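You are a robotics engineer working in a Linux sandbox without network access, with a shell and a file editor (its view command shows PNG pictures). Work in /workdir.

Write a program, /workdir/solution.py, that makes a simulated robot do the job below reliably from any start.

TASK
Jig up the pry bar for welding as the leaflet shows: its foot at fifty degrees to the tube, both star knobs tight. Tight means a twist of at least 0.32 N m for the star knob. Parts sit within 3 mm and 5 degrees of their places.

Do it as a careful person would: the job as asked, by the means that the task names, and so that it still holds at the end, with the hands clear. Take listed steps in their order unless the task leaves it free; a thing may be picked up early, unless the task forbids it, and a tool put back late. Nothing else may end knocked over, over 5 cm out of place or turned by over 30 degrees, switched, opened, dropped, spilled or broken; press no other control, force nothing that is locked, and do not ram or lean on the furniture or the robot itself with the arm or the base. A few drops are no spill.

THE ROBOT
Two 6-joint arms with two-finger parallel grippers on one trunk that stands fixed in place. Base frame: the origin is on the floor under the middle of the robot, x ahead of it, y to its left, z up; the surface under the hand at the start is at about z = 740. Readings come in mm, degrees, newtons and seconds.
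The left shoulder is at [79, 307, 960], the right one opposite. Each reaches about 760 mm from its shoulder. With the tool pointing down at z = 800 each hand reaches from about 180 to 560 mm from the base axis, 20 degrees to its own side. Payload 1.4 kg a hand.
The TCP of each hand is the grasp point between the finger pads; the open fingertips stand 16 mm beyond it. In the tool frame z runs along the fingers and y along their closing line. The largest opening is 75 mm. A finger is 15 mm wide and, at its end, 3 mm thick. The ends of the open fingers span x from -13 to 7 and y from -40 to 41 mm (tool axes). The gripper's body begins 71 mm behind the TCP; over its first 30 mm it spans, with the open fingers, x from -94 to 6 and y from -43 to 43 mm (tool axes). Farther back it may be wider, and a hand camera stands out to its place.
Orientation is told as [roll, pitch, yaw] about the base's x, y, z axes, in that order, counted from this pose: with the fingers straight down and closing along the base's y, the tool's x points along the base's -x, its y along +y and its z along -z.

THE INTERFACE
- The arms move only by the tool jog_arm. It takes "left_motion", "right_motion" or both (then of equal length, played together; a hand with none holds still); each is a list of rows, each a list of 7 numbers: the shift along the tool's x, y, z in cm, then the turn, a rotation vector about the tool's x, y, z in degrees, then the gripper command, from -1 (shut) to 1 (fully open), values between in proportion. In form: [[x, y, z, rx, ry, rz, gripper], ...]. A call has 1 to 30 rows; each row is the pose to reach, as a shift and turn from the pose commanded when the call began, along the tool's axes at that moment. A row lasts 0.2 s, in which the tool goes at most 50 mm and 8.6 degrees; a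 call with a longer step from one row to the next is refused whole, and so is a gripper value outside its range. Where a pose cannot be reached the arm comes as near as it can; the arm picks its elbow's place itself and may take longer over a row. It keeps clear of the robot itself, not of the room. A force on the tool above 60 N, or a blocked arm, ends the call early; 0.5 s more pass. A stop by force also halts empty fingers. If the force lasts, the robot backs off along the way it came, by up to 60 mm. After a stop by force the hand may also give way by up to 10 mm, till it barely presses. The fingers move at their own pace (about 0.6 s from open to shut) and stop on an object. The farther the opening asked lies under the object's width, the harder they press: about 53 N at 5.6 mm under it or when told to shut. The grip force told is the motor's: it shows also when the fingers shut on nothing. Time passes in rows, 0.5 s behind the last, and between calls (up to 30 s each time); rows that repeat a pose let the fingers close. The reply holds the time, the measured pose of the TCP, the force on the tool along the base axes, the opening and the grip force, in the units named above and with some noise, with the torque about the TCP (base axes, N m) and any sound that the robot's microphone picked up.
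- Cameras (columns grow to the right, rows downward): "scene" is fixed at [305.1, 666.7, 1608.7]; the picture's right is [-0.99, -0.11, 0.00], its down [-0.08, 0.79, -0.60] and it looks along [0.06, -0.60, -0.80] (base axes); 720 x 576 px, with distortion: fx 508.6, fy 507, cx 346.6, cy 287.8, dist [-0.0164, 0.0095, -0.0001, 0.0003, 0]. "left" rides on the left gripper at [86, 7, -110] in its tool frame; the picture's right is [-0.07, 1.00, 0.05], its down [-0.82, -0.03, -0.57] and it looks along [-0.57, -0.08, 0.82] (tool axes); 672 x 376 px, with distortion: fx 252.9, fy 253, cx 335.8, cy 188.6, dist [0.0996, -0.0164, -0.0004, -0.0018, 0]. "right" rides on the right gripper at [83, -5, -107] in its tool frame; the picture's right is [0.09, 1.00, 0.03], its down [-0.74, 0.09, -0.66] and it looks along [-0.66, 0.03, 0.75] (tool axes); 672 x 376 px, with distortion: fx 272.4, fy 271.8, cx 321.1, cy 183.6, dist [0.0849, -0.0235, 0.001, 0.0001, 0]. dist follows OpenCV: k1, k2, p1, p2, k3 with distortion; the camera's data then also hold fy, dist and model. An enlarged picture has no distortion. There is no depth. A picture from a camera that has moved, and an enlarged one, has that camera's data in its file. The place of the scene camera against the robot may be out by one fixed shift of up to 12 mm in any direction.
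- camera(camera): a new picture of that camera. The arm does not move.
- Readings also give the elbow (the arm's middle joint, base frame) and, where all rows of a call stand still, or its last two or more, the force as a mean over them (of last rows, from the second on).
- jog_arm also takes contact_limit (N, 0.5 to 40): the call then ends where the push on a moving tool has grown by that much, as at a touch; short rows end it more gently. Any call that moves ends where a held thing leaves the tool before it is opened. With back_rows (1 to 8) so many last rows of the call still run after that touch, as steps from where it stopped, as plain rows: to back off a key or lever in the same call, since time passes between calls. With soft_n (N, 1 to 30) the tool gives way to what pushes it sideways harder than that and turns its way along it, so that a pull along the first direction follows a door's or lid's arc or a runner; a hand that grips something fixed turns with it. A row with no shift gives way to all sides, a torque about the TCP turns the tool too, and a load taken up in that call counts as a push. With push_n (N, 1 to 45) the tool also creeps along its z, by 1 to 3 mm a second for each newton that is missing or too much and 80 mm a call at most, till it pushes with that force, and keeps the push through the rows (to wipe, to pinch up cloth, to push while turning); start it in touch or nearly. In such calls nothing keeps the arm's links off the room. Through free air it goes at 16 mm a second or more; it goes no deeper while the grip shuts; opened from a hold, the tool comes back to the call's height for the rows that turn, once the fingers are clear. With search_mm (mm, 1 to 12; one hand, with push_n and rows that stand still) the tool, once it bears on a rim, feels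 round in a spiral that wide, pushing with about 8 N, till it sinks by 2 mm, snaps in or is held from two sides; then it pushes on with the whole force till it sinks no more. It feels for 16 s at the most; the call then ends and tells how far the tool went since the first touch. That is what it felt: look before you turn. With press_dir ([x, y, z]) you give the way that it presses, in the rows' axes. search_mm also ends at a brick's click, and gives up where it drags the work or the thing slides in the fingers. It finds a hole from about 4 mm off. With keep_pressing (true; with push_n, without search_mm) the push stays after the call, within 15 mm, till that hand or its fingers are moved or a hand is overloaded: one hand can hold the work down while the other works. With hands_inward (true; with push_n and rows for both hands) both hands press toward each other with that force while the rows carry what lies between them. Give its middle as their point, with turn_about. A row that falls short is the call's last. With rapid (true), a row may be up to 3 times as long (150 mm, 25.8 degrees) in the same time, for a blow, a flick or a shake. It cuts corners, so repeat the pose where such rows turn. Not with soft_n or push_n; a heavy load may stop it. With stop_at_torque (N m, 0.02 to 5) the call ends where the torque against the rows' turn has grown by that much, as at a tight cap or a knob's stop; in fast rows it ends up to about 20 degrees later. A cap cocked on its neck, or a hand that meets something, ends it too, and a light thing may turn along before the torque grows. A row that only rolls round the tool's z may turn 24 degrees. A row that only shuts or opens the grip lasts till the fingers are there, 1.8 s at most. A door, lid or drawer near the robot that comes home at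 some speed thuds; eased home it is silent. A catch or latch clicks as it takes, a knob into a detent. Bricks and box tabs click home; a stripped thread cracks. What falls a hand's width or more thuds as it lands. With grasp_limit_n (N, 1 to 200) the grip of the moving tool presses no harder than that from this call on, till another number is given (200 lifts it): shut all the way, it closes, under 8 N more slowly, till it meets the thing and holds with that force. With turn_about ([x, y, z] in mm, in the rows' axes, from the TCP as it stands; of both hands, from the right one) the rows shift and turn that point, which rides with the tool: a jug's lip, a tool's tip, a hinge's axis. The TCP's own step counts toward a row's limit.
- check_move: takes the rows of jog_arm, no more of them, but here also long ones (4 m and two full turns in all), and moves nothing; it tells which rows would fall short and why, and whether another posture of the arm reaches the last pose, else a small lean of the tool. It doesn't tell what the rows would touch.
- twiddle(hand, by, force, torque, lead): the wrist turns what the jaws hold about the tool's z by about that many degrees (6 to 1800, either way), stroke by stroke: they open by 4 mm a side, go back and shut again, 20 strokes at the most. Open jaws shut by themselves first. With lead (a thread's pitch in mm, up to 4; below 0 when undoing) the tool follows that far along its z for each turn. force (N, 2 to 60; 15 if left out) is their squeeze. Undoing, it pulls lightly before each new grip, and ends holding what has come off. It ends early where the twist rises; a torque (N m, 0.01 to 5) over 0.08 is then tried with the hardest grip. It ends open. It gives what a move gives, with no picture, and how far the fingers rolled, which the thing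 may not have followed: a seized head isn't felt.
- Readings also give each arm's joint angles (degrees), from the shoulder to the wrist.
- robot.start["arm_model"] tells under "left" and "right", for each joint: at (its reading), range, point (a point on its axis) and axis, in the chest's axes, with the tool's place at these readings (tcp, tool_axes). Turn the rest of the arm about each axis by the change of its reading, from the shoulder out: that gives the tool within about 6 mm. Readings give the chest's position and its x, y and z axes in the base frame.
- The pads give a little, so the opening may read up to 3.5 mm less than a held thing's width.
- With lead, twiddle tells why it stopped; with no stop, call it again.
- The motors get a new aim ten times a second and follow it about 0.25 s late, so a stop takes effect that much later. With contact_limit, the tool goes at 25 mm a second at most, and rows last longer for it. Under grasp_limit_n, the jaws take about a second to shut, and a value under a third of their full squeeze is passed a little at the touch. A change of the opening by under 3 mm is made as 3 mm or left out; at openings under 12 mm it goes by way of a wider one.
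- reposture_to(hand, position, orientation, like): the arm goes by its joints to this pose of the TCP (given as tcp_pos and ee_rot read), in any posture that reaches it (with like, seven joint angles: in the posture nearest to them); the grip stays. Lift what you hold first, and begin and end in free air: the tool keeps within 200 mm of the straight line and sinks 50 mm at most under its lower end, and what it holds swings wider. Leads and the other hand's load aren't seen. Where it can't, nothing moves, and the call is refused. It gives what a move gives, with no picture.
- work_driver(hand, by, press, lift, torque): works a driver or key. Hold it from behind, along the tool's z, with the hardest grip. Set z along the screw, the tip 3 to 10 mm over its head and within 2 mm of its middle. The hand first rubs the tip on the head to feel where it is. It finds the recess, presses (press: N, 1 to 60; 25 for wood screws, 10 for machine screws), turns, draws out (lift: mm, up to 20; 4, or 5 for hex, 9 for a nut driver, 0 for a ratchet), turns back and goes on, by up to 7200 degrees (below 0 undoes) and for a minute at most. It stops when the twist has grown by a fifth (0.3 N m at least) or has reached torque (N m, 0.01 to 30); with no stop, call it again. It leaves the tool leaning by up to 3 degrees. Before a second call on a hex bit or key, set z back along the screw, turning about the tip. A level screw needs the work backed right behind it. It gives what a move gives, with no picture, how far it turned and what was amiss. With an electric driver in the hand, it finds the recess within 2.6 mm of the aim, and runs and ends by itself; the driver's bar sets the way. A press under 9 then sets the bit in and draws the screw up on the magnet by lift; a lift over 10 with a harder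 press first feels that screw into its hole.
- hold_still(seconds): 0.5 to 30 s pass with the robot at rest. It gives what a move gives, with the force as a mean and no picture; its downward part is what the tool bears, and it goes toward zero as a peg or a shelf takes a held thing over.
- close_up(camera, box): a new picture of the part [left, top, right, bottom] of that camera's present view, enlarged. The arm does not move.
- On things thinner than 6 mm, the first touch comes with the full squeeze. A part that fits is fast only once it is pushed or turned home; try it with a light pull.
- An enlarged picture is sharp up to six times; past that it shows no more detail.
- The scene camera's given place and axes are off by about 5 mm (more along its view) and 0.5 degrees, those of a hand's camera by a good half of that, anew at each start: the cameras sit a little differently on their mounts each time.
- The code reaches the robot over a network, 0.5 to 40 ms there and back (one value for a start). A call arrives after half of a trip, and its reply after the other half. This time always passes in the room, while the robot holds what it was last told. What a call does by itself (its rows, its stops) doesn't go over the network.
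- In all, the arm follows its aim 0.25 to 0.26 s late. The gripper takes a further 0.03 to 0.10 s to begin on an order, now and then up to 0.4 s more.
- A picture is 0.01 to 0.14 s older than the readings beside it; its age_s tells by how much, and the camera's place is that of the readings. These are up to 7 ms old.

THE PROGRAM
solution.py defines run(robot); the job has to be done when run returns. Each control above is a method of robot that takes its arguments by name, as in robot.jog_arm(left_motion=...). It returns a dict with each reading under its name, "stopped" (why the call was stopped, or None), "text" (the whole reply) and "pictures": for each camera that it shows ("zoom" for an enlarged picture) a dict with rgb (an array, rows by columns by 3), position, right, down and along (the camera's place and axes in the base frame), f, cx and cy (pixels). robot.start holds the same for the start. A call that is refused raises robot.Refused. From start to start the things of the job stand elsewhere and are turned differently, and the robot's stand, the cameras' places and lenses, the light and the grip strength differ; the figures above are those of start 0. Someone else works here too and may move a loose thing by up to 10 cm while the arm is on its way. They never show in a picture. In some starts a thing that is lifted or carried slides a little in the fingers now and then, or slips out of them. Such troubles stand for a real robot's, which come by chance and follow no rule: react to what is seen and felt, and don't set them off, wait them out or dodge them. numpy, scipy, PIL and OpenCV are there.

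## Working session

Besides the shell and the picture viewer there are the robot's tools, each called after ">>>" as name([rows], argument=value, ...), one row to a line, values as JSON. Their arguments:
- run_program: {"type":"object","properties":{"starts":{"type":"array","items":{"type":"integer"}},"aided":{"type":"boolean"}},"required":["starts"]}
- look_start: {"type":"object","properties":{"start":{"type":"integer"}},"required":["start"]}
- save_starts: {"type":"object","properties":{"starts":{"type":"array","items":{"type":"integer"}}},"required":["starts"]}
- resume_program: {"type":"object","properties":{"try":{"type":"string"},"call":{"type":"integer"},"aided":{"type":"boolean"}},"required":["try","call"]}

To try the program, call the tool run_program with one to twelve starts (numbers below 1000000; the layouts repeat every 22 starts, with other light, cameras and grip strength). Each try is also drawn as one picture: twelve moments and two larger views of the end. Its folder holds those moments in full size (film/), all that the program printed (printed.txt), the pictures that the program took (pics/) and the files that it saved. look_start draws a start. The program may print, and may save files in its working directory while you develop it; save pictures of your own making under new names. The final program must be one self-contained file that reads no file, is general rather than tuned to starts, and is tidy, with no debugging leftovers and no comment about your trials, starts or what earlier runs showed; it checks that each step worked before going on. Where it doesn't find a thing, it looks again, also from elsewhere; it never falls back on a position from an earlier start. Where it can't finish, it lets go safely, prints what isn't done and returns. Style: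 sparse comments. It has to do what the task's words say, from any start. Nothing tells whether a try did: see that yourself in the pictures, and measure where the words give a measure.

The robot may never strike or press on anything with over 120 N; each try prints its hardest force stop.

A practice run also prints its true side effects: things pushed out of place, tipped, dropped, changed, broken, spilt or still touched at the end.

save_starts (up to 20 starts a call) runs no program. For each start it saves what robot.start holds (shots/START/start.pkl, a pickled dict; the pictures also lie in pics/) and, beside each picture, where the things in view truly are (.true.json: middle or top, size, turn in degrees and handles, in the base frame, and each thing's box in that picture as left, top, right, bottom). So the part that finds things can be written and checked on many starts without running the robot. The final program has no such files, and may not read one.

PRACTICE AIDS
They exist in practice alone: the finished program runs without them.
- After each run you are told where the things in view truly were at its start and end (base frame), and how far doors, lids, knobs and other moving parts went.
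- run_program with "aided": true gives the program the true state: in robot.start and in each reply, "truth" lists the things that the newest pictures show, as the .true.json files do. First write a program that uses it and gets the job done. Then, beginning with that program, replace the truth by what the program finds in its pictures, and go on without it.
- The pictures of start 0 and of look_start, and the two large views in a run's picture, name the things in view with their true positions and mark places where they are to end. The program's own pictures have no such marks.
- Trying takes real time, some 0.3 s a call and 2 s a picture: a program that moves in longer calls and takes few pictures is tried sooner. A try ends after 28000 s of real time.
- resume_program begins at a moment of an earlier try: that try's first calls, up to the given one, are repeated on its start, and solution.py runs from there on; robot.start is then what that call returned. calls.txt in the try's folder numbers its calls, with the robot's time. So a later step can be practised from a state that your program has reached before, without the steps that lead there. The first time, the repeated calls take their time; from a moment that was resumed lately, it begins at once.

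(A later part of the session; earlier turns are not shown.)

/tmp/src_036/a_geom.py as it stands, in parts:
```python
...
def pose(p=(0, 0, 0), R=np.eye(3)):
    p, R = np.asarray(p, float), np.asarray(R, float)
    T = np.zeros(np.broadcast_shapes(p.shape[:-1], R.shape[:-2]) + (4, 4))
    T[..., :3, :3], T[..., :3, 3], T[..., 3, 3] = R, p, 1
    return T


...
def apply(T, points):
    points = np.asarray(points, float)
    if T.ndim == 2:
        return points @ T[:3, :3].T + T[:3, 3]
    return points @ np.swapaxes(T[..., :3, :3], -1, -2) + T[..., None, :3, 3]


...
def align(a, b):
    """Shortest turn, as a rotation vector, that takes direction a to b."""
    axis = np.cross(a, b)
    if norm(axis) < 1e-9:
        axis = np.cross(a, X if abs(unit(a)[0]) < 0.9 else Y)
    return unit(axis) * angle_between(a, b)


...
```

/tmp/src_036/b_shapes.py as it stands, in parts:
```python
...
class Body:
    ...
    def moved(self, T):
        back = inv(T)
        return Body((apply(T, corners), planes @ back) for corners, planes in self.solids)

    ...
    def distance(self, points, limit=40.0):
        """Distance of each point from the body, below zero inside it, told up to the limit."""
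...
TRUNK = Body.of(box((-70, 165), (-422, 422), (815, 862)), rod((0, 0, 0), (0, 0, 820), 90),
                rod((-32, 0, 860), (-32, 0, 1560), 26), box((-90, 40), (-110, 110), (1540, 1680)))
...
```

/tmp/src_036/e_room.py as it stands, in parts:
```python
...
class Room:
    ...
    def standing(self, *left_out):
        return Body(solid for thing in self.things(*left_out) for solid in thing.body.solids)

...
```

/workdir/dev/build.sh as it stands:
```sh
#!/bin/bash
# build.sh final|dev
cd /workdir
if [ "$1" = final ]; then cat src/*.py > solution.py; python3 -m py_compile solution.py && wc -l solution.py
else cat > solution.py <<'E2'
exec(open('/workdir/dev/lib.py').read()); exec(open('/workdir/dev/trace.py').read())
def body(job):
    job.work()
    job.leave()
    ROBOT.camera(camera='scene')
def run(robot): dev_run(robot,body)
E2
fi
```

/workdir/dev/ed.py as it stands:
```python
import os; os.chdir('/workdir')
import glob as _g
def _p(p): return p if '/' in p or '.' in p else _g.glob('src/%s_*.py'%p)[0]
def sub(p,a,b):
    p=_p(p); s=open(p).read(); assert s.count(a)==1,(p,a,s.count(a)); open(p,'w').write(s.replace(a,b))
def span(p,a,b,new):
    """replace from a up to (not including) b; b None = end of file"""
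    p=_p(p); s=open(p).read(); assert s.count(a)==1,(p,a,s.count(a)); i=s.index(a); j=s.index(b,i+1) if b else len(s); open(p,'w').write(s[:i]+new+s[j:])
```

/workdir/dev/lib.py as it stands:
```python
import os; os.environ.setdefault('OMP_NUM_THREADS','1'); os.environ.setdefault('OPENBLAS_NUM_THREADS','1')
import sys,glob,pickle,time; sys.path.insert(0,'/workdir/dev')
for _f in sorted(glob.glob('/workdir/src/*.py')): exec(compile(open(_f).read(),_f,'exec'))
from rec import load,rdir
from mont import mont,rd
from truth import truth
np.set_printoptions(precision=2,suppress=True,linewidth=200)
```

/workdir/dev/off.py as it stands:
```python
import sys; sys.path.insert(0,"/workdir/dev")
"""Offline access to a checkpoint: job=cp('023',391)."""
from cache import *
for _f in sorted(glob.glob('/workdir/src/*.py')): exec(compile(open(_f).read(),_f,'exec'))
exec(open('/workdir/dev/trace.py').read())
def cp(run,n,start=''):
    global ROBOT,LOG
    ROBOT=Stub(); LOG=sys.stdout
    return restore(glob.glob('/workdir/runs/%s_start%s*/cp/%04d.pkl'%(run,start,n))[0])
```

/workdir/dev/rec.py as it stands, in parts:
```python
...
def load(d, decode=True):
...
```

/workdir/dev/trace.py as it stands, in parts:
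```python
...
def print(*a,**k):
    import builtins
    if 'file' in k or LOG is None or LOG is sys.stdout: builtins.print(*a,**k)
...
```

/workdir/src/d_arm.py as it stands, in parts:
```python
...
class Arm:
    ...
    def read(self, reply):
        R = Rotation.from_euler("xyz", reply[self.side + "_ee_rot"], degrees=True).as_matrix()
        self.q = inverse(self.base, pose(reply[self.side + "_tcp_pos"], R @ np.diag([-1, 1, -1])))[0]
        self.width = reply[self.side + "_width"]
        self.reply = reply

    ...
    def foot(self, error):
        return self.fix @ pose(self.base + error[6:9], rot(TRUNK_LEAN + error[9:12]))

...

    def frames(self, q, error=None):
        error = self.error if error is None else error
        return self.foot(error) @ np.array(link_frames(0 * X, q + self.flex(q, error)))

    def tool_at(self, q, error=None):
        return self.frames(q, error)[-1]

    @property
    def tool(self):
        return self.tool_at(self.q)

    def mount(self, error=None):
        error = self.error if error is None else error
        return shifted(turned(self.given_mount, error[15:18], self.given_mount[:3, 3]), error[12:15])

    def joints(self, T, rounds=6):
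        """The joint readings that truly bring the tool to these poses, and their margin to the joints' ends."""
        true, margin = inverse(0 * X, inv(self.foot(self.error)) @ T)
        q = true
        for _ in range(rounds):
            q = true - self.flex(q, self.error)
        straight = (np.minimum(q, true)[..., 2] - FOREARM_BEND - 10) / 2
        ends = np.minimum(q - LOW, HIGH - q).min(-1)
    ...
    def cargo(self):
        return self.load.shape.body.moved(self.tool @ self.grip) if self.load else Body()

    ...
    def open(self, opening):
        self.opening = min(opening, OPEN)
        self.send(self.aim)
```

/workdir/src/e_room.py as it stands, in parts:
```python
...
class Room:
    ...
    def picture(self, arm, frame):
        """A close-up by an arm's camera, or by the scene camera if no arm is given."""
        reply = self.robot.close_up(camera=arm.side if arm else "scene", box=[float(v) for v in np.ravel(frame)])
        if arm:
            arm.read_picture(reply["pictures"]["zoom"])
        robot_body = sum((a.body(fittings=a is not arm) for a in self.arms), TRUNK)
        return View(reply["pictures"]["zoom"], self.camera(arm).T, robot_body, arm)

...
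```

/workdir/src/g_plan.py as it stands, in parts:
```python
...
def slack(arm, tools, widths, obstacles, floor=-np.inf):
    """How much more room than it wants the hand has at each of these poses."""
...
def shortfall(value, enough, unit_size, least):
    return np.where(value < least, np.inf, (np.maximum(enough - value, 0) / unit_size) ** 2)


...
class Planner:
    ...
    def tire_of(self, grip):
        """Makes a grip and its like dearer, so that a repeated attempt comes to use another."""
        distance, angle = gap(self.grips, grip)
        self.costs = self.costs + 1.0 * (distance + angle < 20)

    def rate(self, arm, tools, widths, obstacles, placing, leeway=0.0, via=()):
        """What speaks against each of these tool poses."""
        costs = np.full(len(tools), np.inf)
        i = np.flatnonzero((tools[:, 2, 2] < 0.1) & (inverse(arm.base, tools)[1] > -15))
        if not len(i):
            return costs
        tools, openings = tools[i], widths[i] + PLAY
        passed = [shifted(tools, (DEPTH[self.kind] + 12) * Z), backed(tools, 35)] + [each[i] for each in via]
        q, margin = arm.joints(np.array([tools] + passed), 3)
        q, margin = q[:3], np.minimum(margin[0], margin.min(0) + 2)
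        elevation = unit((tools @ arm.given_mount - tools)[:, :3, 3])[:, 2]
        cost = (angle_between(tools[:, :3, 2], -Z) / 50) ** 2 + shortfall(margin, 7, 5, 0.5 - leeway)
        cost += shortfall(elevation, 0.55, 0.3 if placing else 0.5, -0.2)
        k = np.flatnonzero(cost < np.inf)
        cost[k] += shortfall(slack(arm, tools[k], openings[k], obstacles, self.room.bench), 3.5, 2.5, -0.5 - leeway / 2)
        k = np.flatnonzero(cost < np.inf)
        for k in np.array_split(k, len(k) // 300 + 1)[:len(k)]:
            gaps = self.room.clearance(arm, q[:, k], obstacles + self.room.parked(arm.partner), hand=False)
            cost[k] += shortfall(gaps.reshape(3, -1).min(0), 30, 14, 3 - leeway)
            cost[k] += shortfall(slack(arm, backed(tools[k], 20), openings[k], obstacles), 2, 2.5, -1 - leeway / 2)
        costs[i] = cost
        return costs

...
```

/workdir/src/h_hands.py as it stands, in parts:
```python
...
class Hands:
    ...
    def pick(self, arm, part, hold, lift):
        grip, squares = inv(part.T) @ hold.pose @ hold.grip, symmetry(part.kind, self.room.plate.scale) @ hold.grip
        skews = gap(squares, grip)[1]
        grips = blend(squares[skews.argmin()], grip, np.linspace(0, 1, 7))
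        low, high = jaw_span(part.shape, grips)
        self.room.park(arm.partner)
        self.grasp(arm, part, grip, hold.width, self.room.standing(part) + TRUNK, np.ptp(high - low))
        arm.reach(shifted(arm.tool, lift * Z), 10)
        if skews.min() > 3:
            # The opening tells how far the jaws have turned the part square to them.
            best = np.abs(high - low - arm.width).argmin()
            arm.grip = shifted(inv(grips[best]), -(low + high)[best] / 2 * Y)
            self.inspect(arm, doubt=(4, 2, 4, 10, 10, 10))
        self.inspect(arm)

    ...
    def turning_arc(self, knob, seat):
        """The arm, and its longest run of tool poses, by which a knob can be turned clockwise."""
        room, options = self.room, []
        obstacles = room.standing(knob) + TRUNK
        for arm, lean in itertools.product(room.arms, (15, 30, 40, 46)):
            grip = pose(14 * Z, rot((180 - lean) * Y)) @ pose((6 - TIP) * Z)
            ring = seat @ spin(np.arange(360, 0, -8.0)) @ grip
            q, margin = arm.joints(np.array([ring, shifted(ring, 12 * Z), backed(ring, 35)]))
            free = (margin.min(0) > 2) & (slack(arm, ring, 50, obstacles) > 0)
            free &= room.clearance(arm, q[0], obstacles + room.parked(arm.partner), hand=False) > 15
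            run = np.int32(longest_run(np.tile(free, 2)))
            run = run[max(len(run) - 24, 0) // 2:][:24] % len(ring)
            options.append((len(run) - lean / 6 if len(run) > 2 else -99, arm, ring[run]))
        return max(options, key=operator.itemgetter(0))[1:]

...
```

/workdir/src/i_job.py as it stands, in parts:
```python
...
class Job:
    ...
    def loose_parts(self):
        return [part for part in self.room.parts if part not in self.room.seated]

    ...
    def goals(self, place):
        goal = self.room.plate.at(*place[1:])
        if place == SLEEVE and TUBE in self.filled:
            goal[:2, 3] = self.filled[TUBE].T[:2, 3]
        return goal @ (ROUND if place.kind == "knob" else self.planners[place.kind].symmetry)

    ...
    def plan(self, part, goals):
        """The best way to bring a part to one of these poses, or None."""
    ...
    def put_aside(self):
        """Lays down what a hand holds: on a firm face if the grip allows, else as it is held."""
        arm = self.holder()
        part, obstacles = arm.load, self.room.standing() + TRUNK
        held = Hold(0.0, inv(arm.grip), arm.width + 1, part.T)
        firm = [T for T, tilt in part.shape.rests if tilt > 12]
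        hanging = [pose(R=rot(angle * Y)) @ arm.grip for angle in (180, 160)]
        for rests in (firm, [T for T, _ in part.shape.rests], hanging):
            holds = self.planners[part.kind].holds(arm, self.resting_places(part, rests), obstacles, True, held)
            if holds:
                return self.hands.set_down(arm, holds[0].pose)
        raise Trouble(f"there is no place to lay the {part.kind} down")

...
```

```bash
cd /workdir && sed -n 1,135p src/e_room.py
```

```text
# -------------------------------------------------------------------- room

BENCH_GUESS, SIZE_SPREAD = 740.0, 0.015
AREA = np.array([(130.0, -580), (880, 800)])
WORK_RADIUS = 655.0
JOINT_REACH = np.array([6, 6, 5, 3, 3, 2])
FINGER_SKIN = np.vstack([Body.of(FINGER[0]).skin(3.5), Body.of(*FINGER[1:]).skin(7)])
PALM_SKIN = PALM.skin(11)
LINK_SKINS = [link.skin(28) for link in LINKS]


def finger_points(width):
    finger = FINGER_SKIN + Y * width / 2
    return np.concatenate([finger, finger * (1, -1, 1)], -2)


class Room:
    """The two arms, the cameras, and all that is known to stand on the bench."""

    def __init__(self, robot):
        self.robot, self.rng = robot, np.random.default_rng(0)
        self.arms = [Arm(robot, "left"), Arm(robot, "right")]
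        self.arms[0].partner, self.arms[1].partner = self.arms[::-1]
        picture = robot.start["pictures"]["scene"]
        self.scene = View(picture, camera_pose(picture), None)
        self.bench = BENCH_GUESS
        self.plate, self.leaflet, self.fixtures, self.parts, self.seated = None, None, [], [], []
        self.berths, self.shapes = {}, {}

    def things(self, *left_out):
        """Everything that is known to stand on the bench."""
        left_out += tuple(arm.load for arm in self.arms)
        return [thing for thing in self.fixtures + self.parts if thing not in left_out]

    def standing(self, *left_out):
        return Body(solid for thing in self.things(*left_out) for solid in thing.body.solids)

    def top_at(self, spot):
        """The height of the bench, board or plate under a spot."""
        heights = self.bench + np.arange(0.5, 32)
        solid = sum((thing.body for thing in self.fixtures), Body()).distance(at_height(spot[:2]) + heights[:, None] * Z) < 0
        return self.bench + solid.sum()

    def nearest_arm(self, spot):
        return min(self.arms, key=lambda arm: norm(arm.base - spot))

    def in_the_way_of(self, arm):
        return self.standing() + arm.partner.body() + arm.partner.cargo() + TRUNK

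    def elbow_room(self, points):
        """How far points lie inside the space that is free of walls: round the robot, and round the jig."""
        xy, side = points[..., :2], self.scene.eye[1]
        own = np.min([xy[..., 1] - min(-440, side), max(440, side) - xy[..., 1], 480 - xy[..., 0]], 0)
        return np.maximum(own, WORK_RADIUS - norm(xy - self.plate.T[:2, 3])) if self.plate else own

    def clearance(self, arm, q, obstacles, floor=None, hand=True):
        """How far the arm and its load stay from everything, itself included, in each of these postures."""
        frames = arm.frames(np.reshape(q, (-1, 6)))
        outline = arm.outline - arm.jaw_travel * (OPEN - (arm.width if hand else 40))
        outline = np.vstack([outline, apply(arm.grip, arm.load.shape.skin)]) if arm.load and hand else outline
        outer = apply(frames[-1], outline)
        points = np.concatenate([outer] * hand + [apply(frames[i], LINK_SKINS[i]) for i in (2, 3)], 1)
        gaps = [obstacles.distance(points).min(1), self.elbow_room(points).min(1) + 25,
                points[..., 2].min(1) - (self.bench if floor is None else floor)]
        gaps += [2 * TRUNK.distance(apply(forward(arm.base, np.reshape(q, (-1, 6))), outline)).min(1) - 8]
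        far_out = outer[:, norm(outline + TOOL) > 80]
        gaps += [LINKS[i].distance(apply(inv(frames[i]), far_out)).min(1) + 15 for i in range(3)]
        wrist_reach = (inv(frames[0]) @ frames[4])[:, 0, 3]
        return np.min(gaps + [wrist_reach - 50], 0)

    def path(self, arm, goal, margin):
        """Corners of a joint path to a posture that keeps the margin, or as much of it as its ends allow."""
        obstacles, start = self.in_the_way_of(arm), arm.q
        ends = arm.tool_at(np.array([start, goal]))
        snug = np.minimum(self.clearance(arm, [start, goal], obstacles), margin)

        def free(a, b):
            q = np.linspace(a, b, 4 + int(np.abs(b - a) @ JOINT_REACH / 20))
            for some in (q[::-6], q):
                distance, angle = gap(ends[:, None], arm.tool_at(some)[None])
                need = np.minimum(snug[:, None] - 3 + (distance + angle) * margin / 250, margin).min(0)
                if (self.clearance(arm, some, obstacles) < need).any():
                    return False
            return True

        def exits(length):
            for branches, T in zip(trees, ends):
                for way in (Z, -T[:3, 2]):
                    q, spare = arm.joints(shifted(T, length * way))
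                    q = q if spare > 0 else np.clip(branches[0][0] - (0, length / 7, 0, 0, 0, 0), LOW, HIGH)
                    yield q

        def detours():
            for length in (40, 90, 160):
                yield from exits(length)
            for attempt in range(120):
                via = start + self.rng.uniform(0, 1, 6) * (goal - start) + self.rng.normal(0, 8 + attempt / 4, 6)
                yield np.clip(via + (0, -20, 5, 0, 0, 0), LOW + (4, 4, 27, 4, 4, 4), HIGH - 4)

        trees = [[[start]], [[goal]]]
        if free(start, goal):
            return [goal]
        for via in detours():
            links = [next((branch + [via] for branch in branches[:7] + branches[7:][-3:] if free(branch[-1], via)), None)
                     for branches in trees]
            if all(links):
                return links[0][1:] + links[1][-2::-1]
            for branches, link in zip(trees, links):
                branches += [link] * bool(link)
        return None

    def travel(self, arm, goal):
        """Takes the arm to a posture along a path that touches nothing."""
        goal = np.clip(goal, LOW + 1, HIGH - 1)
        corners = self.path(arm, goal, 25) or self.path(arm, goal, 12)
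        if not corners:
            raise Trouble(f"the {arm.side} arm finds no free path")
        arm.fix = np.eye(4)
        arm.move(corners)

    def choose_berth(self, arm, spots):
        """A posture clear of the work that hides few of these spots from the scene camera."""
        q = self.rng.uniform((0, -70, 70, 0, 0, -60), (135, 45, 160, 82, 0, 60), (500, 6)) * (arm.sign, 1, 1, 1, 1, 1)
        q = np.vstack([self.berths.get(arm, q[0]), q])
        hand = apply(arm.tool_at(q), arm.outline)
        compact = (norm((hand - arm.base)[..., :2]).max(1) < 400) & (hand[..., 0].max(1) < 330)
        aside = ((hand[..., 1] * arm.sign).min(1) > 400) & bool(self.plate)
        q = q[compact | aside]
        gaps = self.clearance(arm, q, self.standing() + TRUNK, self.bench + 130)
        q = q[gaps >= min(35, np.sort(gaps)[-6])][:70]
        hidden = [arm.body(posture).hides(spots, self.scene.eye, -15).mean() for posture in q]
        return q[np.argmin(hidden + np.minimum(norm(q - arm.q), 50) / 2000 + np.abs(q[:, 0] - 60 * arm.sign) / 3000)]
```

```bash
cd /workdir && sed -n 315,334p src/b_shapes.py; grep -n "def hides" -A22 src/b_shapes.py; cd dev && cat > t20.py <<'E'
exec(open('/workdir/dev/off.py').read())
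job=cp('038',321,'84'); room=job.room
L=load('/workdir/runs/038_start84',False)
for i in list(range(297,302))+list(range(322,330)):
    n,k,r=L[i]
    if isinstance(r,dict):
        if 'right_tcp_pos' in r: print(i,n,r['right_tcp_pos'],r['right_force'],r['stopped'])
        for c,p in r.get('pictures',{}).items(): print(i,n,k.get('camera'),np.round(p['position']))
for a in room.arms: print(a.foot(a.error).round(2), a.base)
E
python3 t20.py
```

```text
PALM = Body.of(box((-94, 6), (-43, 43), (-86, -59)))
MOTOR = Body.of(rod((-44, 0, -86), (-44, 0, -195), 30))
LINKS = [Body.of(rod((0, 0, -100), (0, 0, 35), 48)),
         Body.of(box((-35, 35), (-45, 45), (-35, 299))),
         Body.of(box((-92, -28), (-35, 35), (-20, 277)), box((-92, 35), (-45, 45), (-35, 70))),
         Body.of(box((-100, 32), (-35, 35), (20, 108)))]
TRUNK = Body.of(box((-70, 165), (-422, 422), (815, 862)), rod((0, 0, 0), (0, 0, 820), 90),
                rod((-32, 0, 860), (-32, 0, 1560), 26), box((-90, 40), (-110, 110), (1540, 1680)))


def jaws(width):
    return FINGERS[0].moved(pose(Y * width / 2)) + FINGERS[1].moved(pose(-Y * width / 2)) + PALM


def finger_shape(width):
    """The outline of both fingers as the hand's camera sees it."""
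    shape = Shape([(cloud + Y * width / 2) * (1, side, 1) for cloud in FINGER[:2] for side in (1, -1)], step=1.2)
    shape.rounded[:] = True
    shape.lengths *= np.where(shape.points[:, 2] > 15, 4, shape.points[:, 2] > -36)
    return shape
73:    def hides(self, points, eye, shrink=0.15):
74-        if not self.solids or not len(points):
75-            return np.zeros(len(points), bool)
76-        planes = np.concatenate([p for _, p in self.solids])
77-        first = np.cumsum([0] + [len(p) for _, p in self.solids[:-1]])
78-        a = planes[:, :3] @ points.T + planes[:, 3:] + shrink
79-        rate = a - (planes[:, :3] @ eye + planes[:, 3] + shrink)[:, None]
80-        t = a / np.where(np.abs(rate) < 1e-9, -1e-9, rate)
81-        enter = np.maximum.reduceat(np.where(rate > 1e-9, t, 0), first)
82-        leave = np.minimum.reduceat(np.where(rate > 1e-9, 1, t), first)
83-        return (np.maximum(enter, 0) < np.minimum(leave, 1)).any(0)
84-
85-
86-def prism(outline, z0, z1):
87-    return np.vstack([at_height(outline, z0), at_height(outline, z1)])
88-
89-
90-def box(xs, ys, zs):
91-    return np.array(list(itertools.product(xs, ys, zs)), float)
92-
93-
94-def lathe(profile, centre=(0, 0), count=28):
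95-    return np.vstack([at_height(circle(r, count, centre), z) for r, z in profile])
297 close_up scene [ 668.  778. 1533.]
298 jog_arm [377.5, -68.8, 821.7] [1.3, 2.6, -2.6] None
299 jog_arm [187.4, -434.1, 832.9] [0.4, 0.1, 2.7] None
300 close_up right [ 110. -420.  952.]
301 close_up scene [ 668.  778. 1533.]
322 close_up scene [ 668.  778. 1533.]
323 jog_arm [277.7, -483.7, 988.6] [2.2, -1.1, 1.2] None
324 jog_arm [200.0, -439.1, 831.8] [0.3, -0.7, 0.6] None
325 close_up right [ 146. -435.  964.]
326 close_up scene [ 668.  778. 1533.]
327 jog_arm [185.6, -435.2, 786.9] [0.7, 0.4, 3.1] None
328 close_up right [ 132. -429.  919.]
329 close_up scene [ 668.  778. 1533.]
[[  1.    -0.    -0.02  73.86]
 [  0.     1.    -0.   296.39]
 [  0.02   0.     1.   954.31]
 [  0.     0.     0.     1.  ]] [ 60. 300. 960.]
[[   1.     -0.01   -0.02   76.76]
 [   0.01    1.     -0.   -303.43]
 [   0.02    0.      1.    954.1 ]
 [   0.      0.      0.      1.  ]] [  60. -300.  960.]
```

```bash
cd /workdir && sed -n 1,50p src/b_shapes.py | grep -n "def \|class " ; sed -n '/def distance/,/return/p' src/b_shapes.py; python3 - <<'E'
exec(open('/workdir/dev/ed.py').read())
sub('e','''    def top_at(self, spot):''','''    @property
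    def trunk(self):
        """The robot's trunk, placed by where the arms' feet have been found."""
        left, right = (arm.base + arm.error[6:9] for arm in self.arms)
        given = np.mean([arm.base for arm in self.arms], 0)
        return TRUNK.moved(pose((left + right) / 2, rot(align(Y, left - right))) @ pose(-given))

    def top_at(self, spot):''')
sub('e','arm.partner.cargo() + TRUNK','arm.partner.cargo() + self.trunk')
sub('e','self.standing() + TRUNK, self.bench','self.standing() + self.trunk, self.bench')
sub('e','for a in self.arms), TRUNK)','for a in self.arms), self.trunk)')
sub('g','room.standing() + TRUNK','room.standing() + room.trunk')
sub('h','self.room.standing(part) + TRUNK','self.room.standing(part) + self.room.trunk')
sub('h','room.standing(knob) + TRUNK','room.standing(knob) + room.trunk')
sub('i','room.standing(part) + TRUNK','room.standing(part) + room.trunk')
sub('i','self.room.standing() + TRUNK','self.room.standing() + self.room.trunk')
sub('g','''        k = np.flatnonzero(cost < np.inf)
        cost[k] += shortfall(slack(arm, tools[k], openings[k], obstacles, self.room.bench)''','''        sight_lines = np.multiply.outer(np.linspace(0.3, 1, 8), arm.given_mount[:3, 3] - np.outer((0, 70), Z)).reshape(-1, 3)
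        cost += shortfall(self.room.trunk.distance(apply(tools, sight_lines)).min(1), 15, 8, -np.inf)
        k = np.flatnonzero(cost < np.inf)
        cost[k] += shortfall(slack(arm, tools[k], openings[k], obstacles, self.room.bench)''')
E
cat dev/t10.py; cd dev; cat > t20.py <<'E'
exec(open('/workdir/dev/off.py').read())
job=cp('038',296,'84'); room=job.room
for p in job.loose_parts():
    if p.kind=='pin':
        for place in PINS:
            if place in job.filled: continue
            for k in range(4):
                r=job.plan(p,job.goals(place))
                arm,h=r.legs[0]; T=h.pose@h.grip
                print(round(r.cost,1),len(r.legs),arm.side,round(h.cost,1),T[:3,3].round(),T[:3,2].round(2),(T@arm.given_mount)[:3,3].round())
                job.planners['pin'].tire_of(h.grip)
E
python3 t20.py
```

```text
5:class Body:
8:    def __init__(self, solids=()):
14:    def of(*clouds):
18:    def __add__(self, other):
21:    def moved(self, T):
25:    def skin(self, step):
42:    def between(self, a, b, radius):
48:    def distance(self, points, limit=40.0):
    def distance(self, points, limit=40.0):
        """Distance of each point from the body, below zero inside it, told up to the limit."""
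        flat = np.reshape(points, (-1, 3))
        result = np.full(len(flat), float(limit))
        if self.solids:
            close = np.flatnonzero(flat[:, 2] < self.high[:, 2].max() + limit)
            x, y, z = np.ascontiguousarray(flat[close].T)
            for (_, planes), low, high in zip(self.solids, self.low - limit, self.high + limit):
                i = np.flatnonzero((y > low[1]) & (y < high[1]))
                i = close[i[(x[i] > low[0]) & (x[i] < high[0]) & (z[i] > low[2]) & (z[i] < high[2])]]
                if len(i):
                    result[i] = np.minimum(result[i], (planes[:, :3] @ flat[i].T + planes[:, 3:]).max(0))
        return result.reshape(np.shape(points)[:-1])
from world import *
def go(d):
    R=world(d); out=[]; done=[]; t0=time.time(); J=Job.__new__(Job); J.room=R; J.filled={}; J.set_up(); t1=time.time()
    for step in STEPS:
        step=list(step)
        while step:
            o=[(r,p,pl) for pl in step for p in R.parts if p.kind==pl.kind and p not in done and (r:=J.plan(p,J.goals(pl)))]
            if not o:
                out+=['NO-'+pl.kind for pl in step]
                for pl in step:
                    for p in [p for p in R.parts if p.kind==pl.kind and p not in done][:1]: p.T=J.goals(pl)[0]; done.append(p)
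                break
            r,p,pl=J.first_of(o) if hasattr(J,'first_of') else min(o,key=lambda o:o[0].cost); h=r.legs[0][1]; sk=gap(h.pose,p.T@J.planners[p.kind].symmetry)[1].min()
            out.append('%s:%s%.0f%s'%(p.kind[:2],''.join(a.side[0] for a,_ in r.legs),r.cost,'/%.0f'%sk if sk>3 else '')); p.T=J.goals(pl)[0]; done.append(p); step.remove(pl)
    return d[-2:]+' '+' '.join(out)+' %.0f+%.0fs'%(t1-t0,time.time()-t1)
print('\n'.join(pmap(go,[d for d in DS if d[-2:] in sys.argv[1:]] or DS)))
8.8 2 right 3.7 [ 202. -439.  759.] [-0.55  0.17 -0.82] [ 192. -444.  901.]
8.8 2 right 3.7 [ 202. -439.  759.] [-0.55  0.17 -0.82] [ 192. -444.  901.]
8.8 2 right 3.7 [ 202. -439.  759.] [-0.55  0.17 -0.82] [ 192. -444.  901.]
8.8 2 right 3.7 [ 202. -439.  759.] [-0.55  0.17 -0.82] [ 192. -444.  901.]
```

```bash
cd /workdir && grep -n "planners\|work\b\|def restore\|true_up\|advance" dev/trace.py | cut -c1-220; sed -n '/def route/,$p' src/g_plan.py; cd dev; time python3 t10.py 2>&1 | cut -c1-200
```

```text
60:    os.makedirs('cp',exist_ok=True); _P(open('cp/%04d.pkl'%ROBOT.n,'wb')).dump({k:v for k,v in vars(JOB).items() if k!='planners'})
61:def restore(path):
104:    wrapm(Hands,'true_up',lambda *a:say(' true up'))
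108:    wrapm(Job,'advance',limit); wrapm(Job,'advance',checkpoint)
    def routes(self, starts, ends):
        """Chains of holds that lead from a starting hold to a final one, the cheapest first."""
        found, chains = [], []
        for arm, holds in starts.items():
            final = {hold.grip.tobytes(): hold for hold in ends[arm][::-1]}
            found += [Route(hold.cost + end.cost, [(arm, hold)], end.pose)
                      for hold in holds if (end := final.get(hold.grip.tobytes()))]
            chains += [Route(hold.cost, [(arm, hold)]) for hold in varied(holds, 14)]
        finals = {arm: varied(holds, 40) for arm, holds in ends.items()}
        free = varied(map(Hold, self.costs, self.grips, self.widths, self.grips), 120)
        for _ in range(3):
            bound = min([chain.cost for chain in chains], default=np.inf) + 5
            yield from sorted((route for route in found if route.cost < bound), key=COST)[:6]
            found = [route for route in found if route.cost >= bound]
            found += [route for chain in chains for route in self.extended(chain, finals[chain.legs[-1][0].partner])]
            yield from sorted((route for route in found if route.cost < bound + 6), key=COST)[:6]
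            found = [route for route in found if route.cost >= bound + 6]
            longer = {id(route.legs[-1][1].pose): route for route in sorted(
                (route for chain in chains for route in self.extended(chain, free)), key=COST, reverse=True)}
            chains = sorted(longer.values(), key=COST)[:30]
        yield from sorted((route for route in found if route.cost < np.inf), key=COST)[:20]

    def route(self, starts, ends):
        """The cheapest route whose handovers can be reached, with the pose to which the part goes first."""
        for route in self.routes(starts, ends):
            meetings = [self.meeting(arm, a.grip, b.grip) for (arm, a), (_, b) in zip(route.legs, route.legs[1:])]
            if all(meeting is not None for meeting in meetings):
                return route._replace(pose=meetings[0]) if meetings else route
        return None
44 sa:r1 ch:r6 sa:rl7 pi:r2 pi:l2 pi:r6 bl:rl12 tu:lr12 sl:l6 fo:l12 st:rlr11 st:rlr11 kn:l2 kn:l3 1+19s
46 sa:l4 sa:rl6 ch:r10 pi:l2 pi:r2 pi:r2 bl:rl9 tu:l4 sl:l4 fo:l8 st:l14 st:rlrl17 kn:l2 kn:l2 1+27s
47 sa:l1 sa:l2 ch:r5 pi:l2 pi:l2 pi:r2 bl:r2 tu:l4 sl:l4 fo:l8 st:l11 st:rlrl16 kn:l2 kn:l3 1+28s
48 sa:l4 ch:r6 sa:r7 pi:r2 pi:r2 pi:r12 bl:r4 tu:l5 sl:l4 fo:l12 st:rl7 st:r8 kn:l3 kn:l3 1+24s
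49 ch:r6 sa:r7 sa:rlrl17 pi:l2 pi:r2 pi:l8 bl:r2 tu:l5 sl:l4 fo:l9 st:rlr13 st:rlr19 kn:l3 kn:l6 1+26s
50 sa:l2 ch:l8 sa:l9 pi:l2 pi:l3 pi:lr9 bl:r9 tu:lrl13 sl:l4 fo:l8 st:l9 st:rl23/12 kn:l2 kn:l2 1+19s
51 sa:r4 ch:r6 sa:r8 pi:r6 pi:rl8 pi:rl10 bl:rlr13 tu:l5 sl:l4 fo:lrl20 st:r6 st:rlrl17 kn:l2 kn:l3 1+19s
52 sa:r2 sa:r2 ch:r4 pi:r2 pi:rl7 pi:rl8 bl:rlr13 tu:lrl13 sl:l4 fo:l12 st:r2 st:r6 kn:l3 kn:l6 2+26s
53 ch:r6 sa:r6 sa:rlrl16 pi:r2 pi:r2 pi:l3 bl:r5 tu:l5 sl:l4 fo:l10 st:r10 st:rlrl17 kn:l2 kn:l3 1+28s
55 sa:r2 sa:r3 ch:r6 pi:r2 pi:l2 pi:rl8 bl:rl9 tu:lrl13 sl:l4 fo:l9 st:rlr11 st:rlr11 kn:l2 kn:l2 1+22s
54 sa:l3 sa:r4 ch:r9 pi:r2 pi:r2 pi:r6 bl:rlrl19 tu:lrl13 sl:l4 fo:r15 st:r6 st:r11 kn:l2 kn:l2 1+20s
56 sa:l2 sa:l3 ch:l4 pi:l2 pi:r2 pi:r2 bl:l2 tu:rl8 sl:r6 fo:l8 st:l3 st:l4 kn:l6 kn:r6 1+38s
57 sa:r4 ch:r6 sa:r8 pi:r2 pi:r7 pi:rl9 bl:r6 tu:l4 sl:l4 fo:lrl18 st:r6 st:rl7 kn:l2 NO-knob 1+27s
58 ch:r4 sa:r4 sa:rl6 pi:r2 pi:rl7 pi:rl11 bl:r2 tu:l4 sl:l5 fo:lrlr21 st:r4 st:rlrl16 kn:l3 kn:l8 1+22s
59 sa:r2 sa:r5 ch:r8 pi:r2 pi:l2 pi:l6 bl:rlr16 tu:lrlr20 sl:l6 fo:l12 st:rlr11 st:rlr11 kn:l3 kn:l6 1+20s
60 sa:l2 ch:r4 sa:r4 pi:r2 pi:l2 pi:r2 bl:rlr12 tu:l5 sl:l6 fo:l13 st:r11 st:rlrl16 kn:l3 kn:l5 1+26s
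61 sa:r2 ch:r5 sa:rl6 pi:r2 pi:r2 pi:r7 bl:r2 tu:l5 sl:l4 fo:lrl17 st:r3 st:rlr16 kn:l2 kn:l2 1+21s
62 ch:r4 sa:l4 sa:r5 pi:r7 pi:r7 pi:rl12 bl:r2 tu:l10 sl:lr8 fo:l10 st:l14 st:rlrl17 kn:l6 NO-knob 1+20s
64 sa:l2 ch:l8 sa:l8 pi:l2 pi:l2 pi:l6 bl:lrl14 tu:lrl13 sl:l4 fo:l11 st:l6 st:rl19 kn:l2 kn:l6 1+22s
65 sa:l1 sa:l3 ch:r6 pi:r2 pi:l2 pi:lr8 bl:l3 tu:l4 sl:l4 fo:l8 st:l8 st:rlrl16 kn:l2 NO-knob 1+25s
67 sa:l1 sa:r5 ch:r8 pi:r2 pi:r2 pi:l2 bl:r3 tu:l4 sl:l4 fo:lr17/12 st:r7 st:rlrl17 kn:l2 kn:l2 1+27s
real	4m35.317s
user	8m55.181s
sys	0m1.579s
```

```bash
cd /workdir && python3 - <<'E'
exec(open('/workdir/dev/ed.py').read())
sub('g','''        distance, angle = gap(self.grips, grip)
        self.costs = self.costs + 1.0 * (distance + angle < 20)''','''        distance, angle = gap(self.grips, (self.symmetry @ grip)[:, None])
        self.costs = self.costs + (distance + angle < 20).any(0)''')
E
cd dev; python3 t20.py; cd ..; rm -f resume.txt; dev/build.sh dev; cat solution.py; rm -rf runs/03[0-7]*/pics; df -h /workdir | tail -1
```

```text
8.8 2 right 3.7 [ 202. -439.  759.] [-0.55  0.17 -0.82] [ 192. -444.  901.]
9.8 2 right 4.7 [ 202. -439.  759.] [-0.55  0.17 -0.82] [ 192. -444.  901.]
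10.8 2 right 5.7 [ 202. -439.  759.] [-0.55  0.17 -0.82] [ 192. -444.  901.]
11.8 2 right 6.7 [ 202. -439.  759.] [-0.55  0.17 -0.82] [ 192. -444.  901.]
exec(open('/workdir/dev/lib.py').read()); exec(open('/workdir/dev/trace.py').read())
def body(job):
    job.work()
    job.leave()
    ROBOT.camera(camera='scene')
def run(robot): dev_run(robot,body)
/dev/vda        252G   37G   46G  45% /
```

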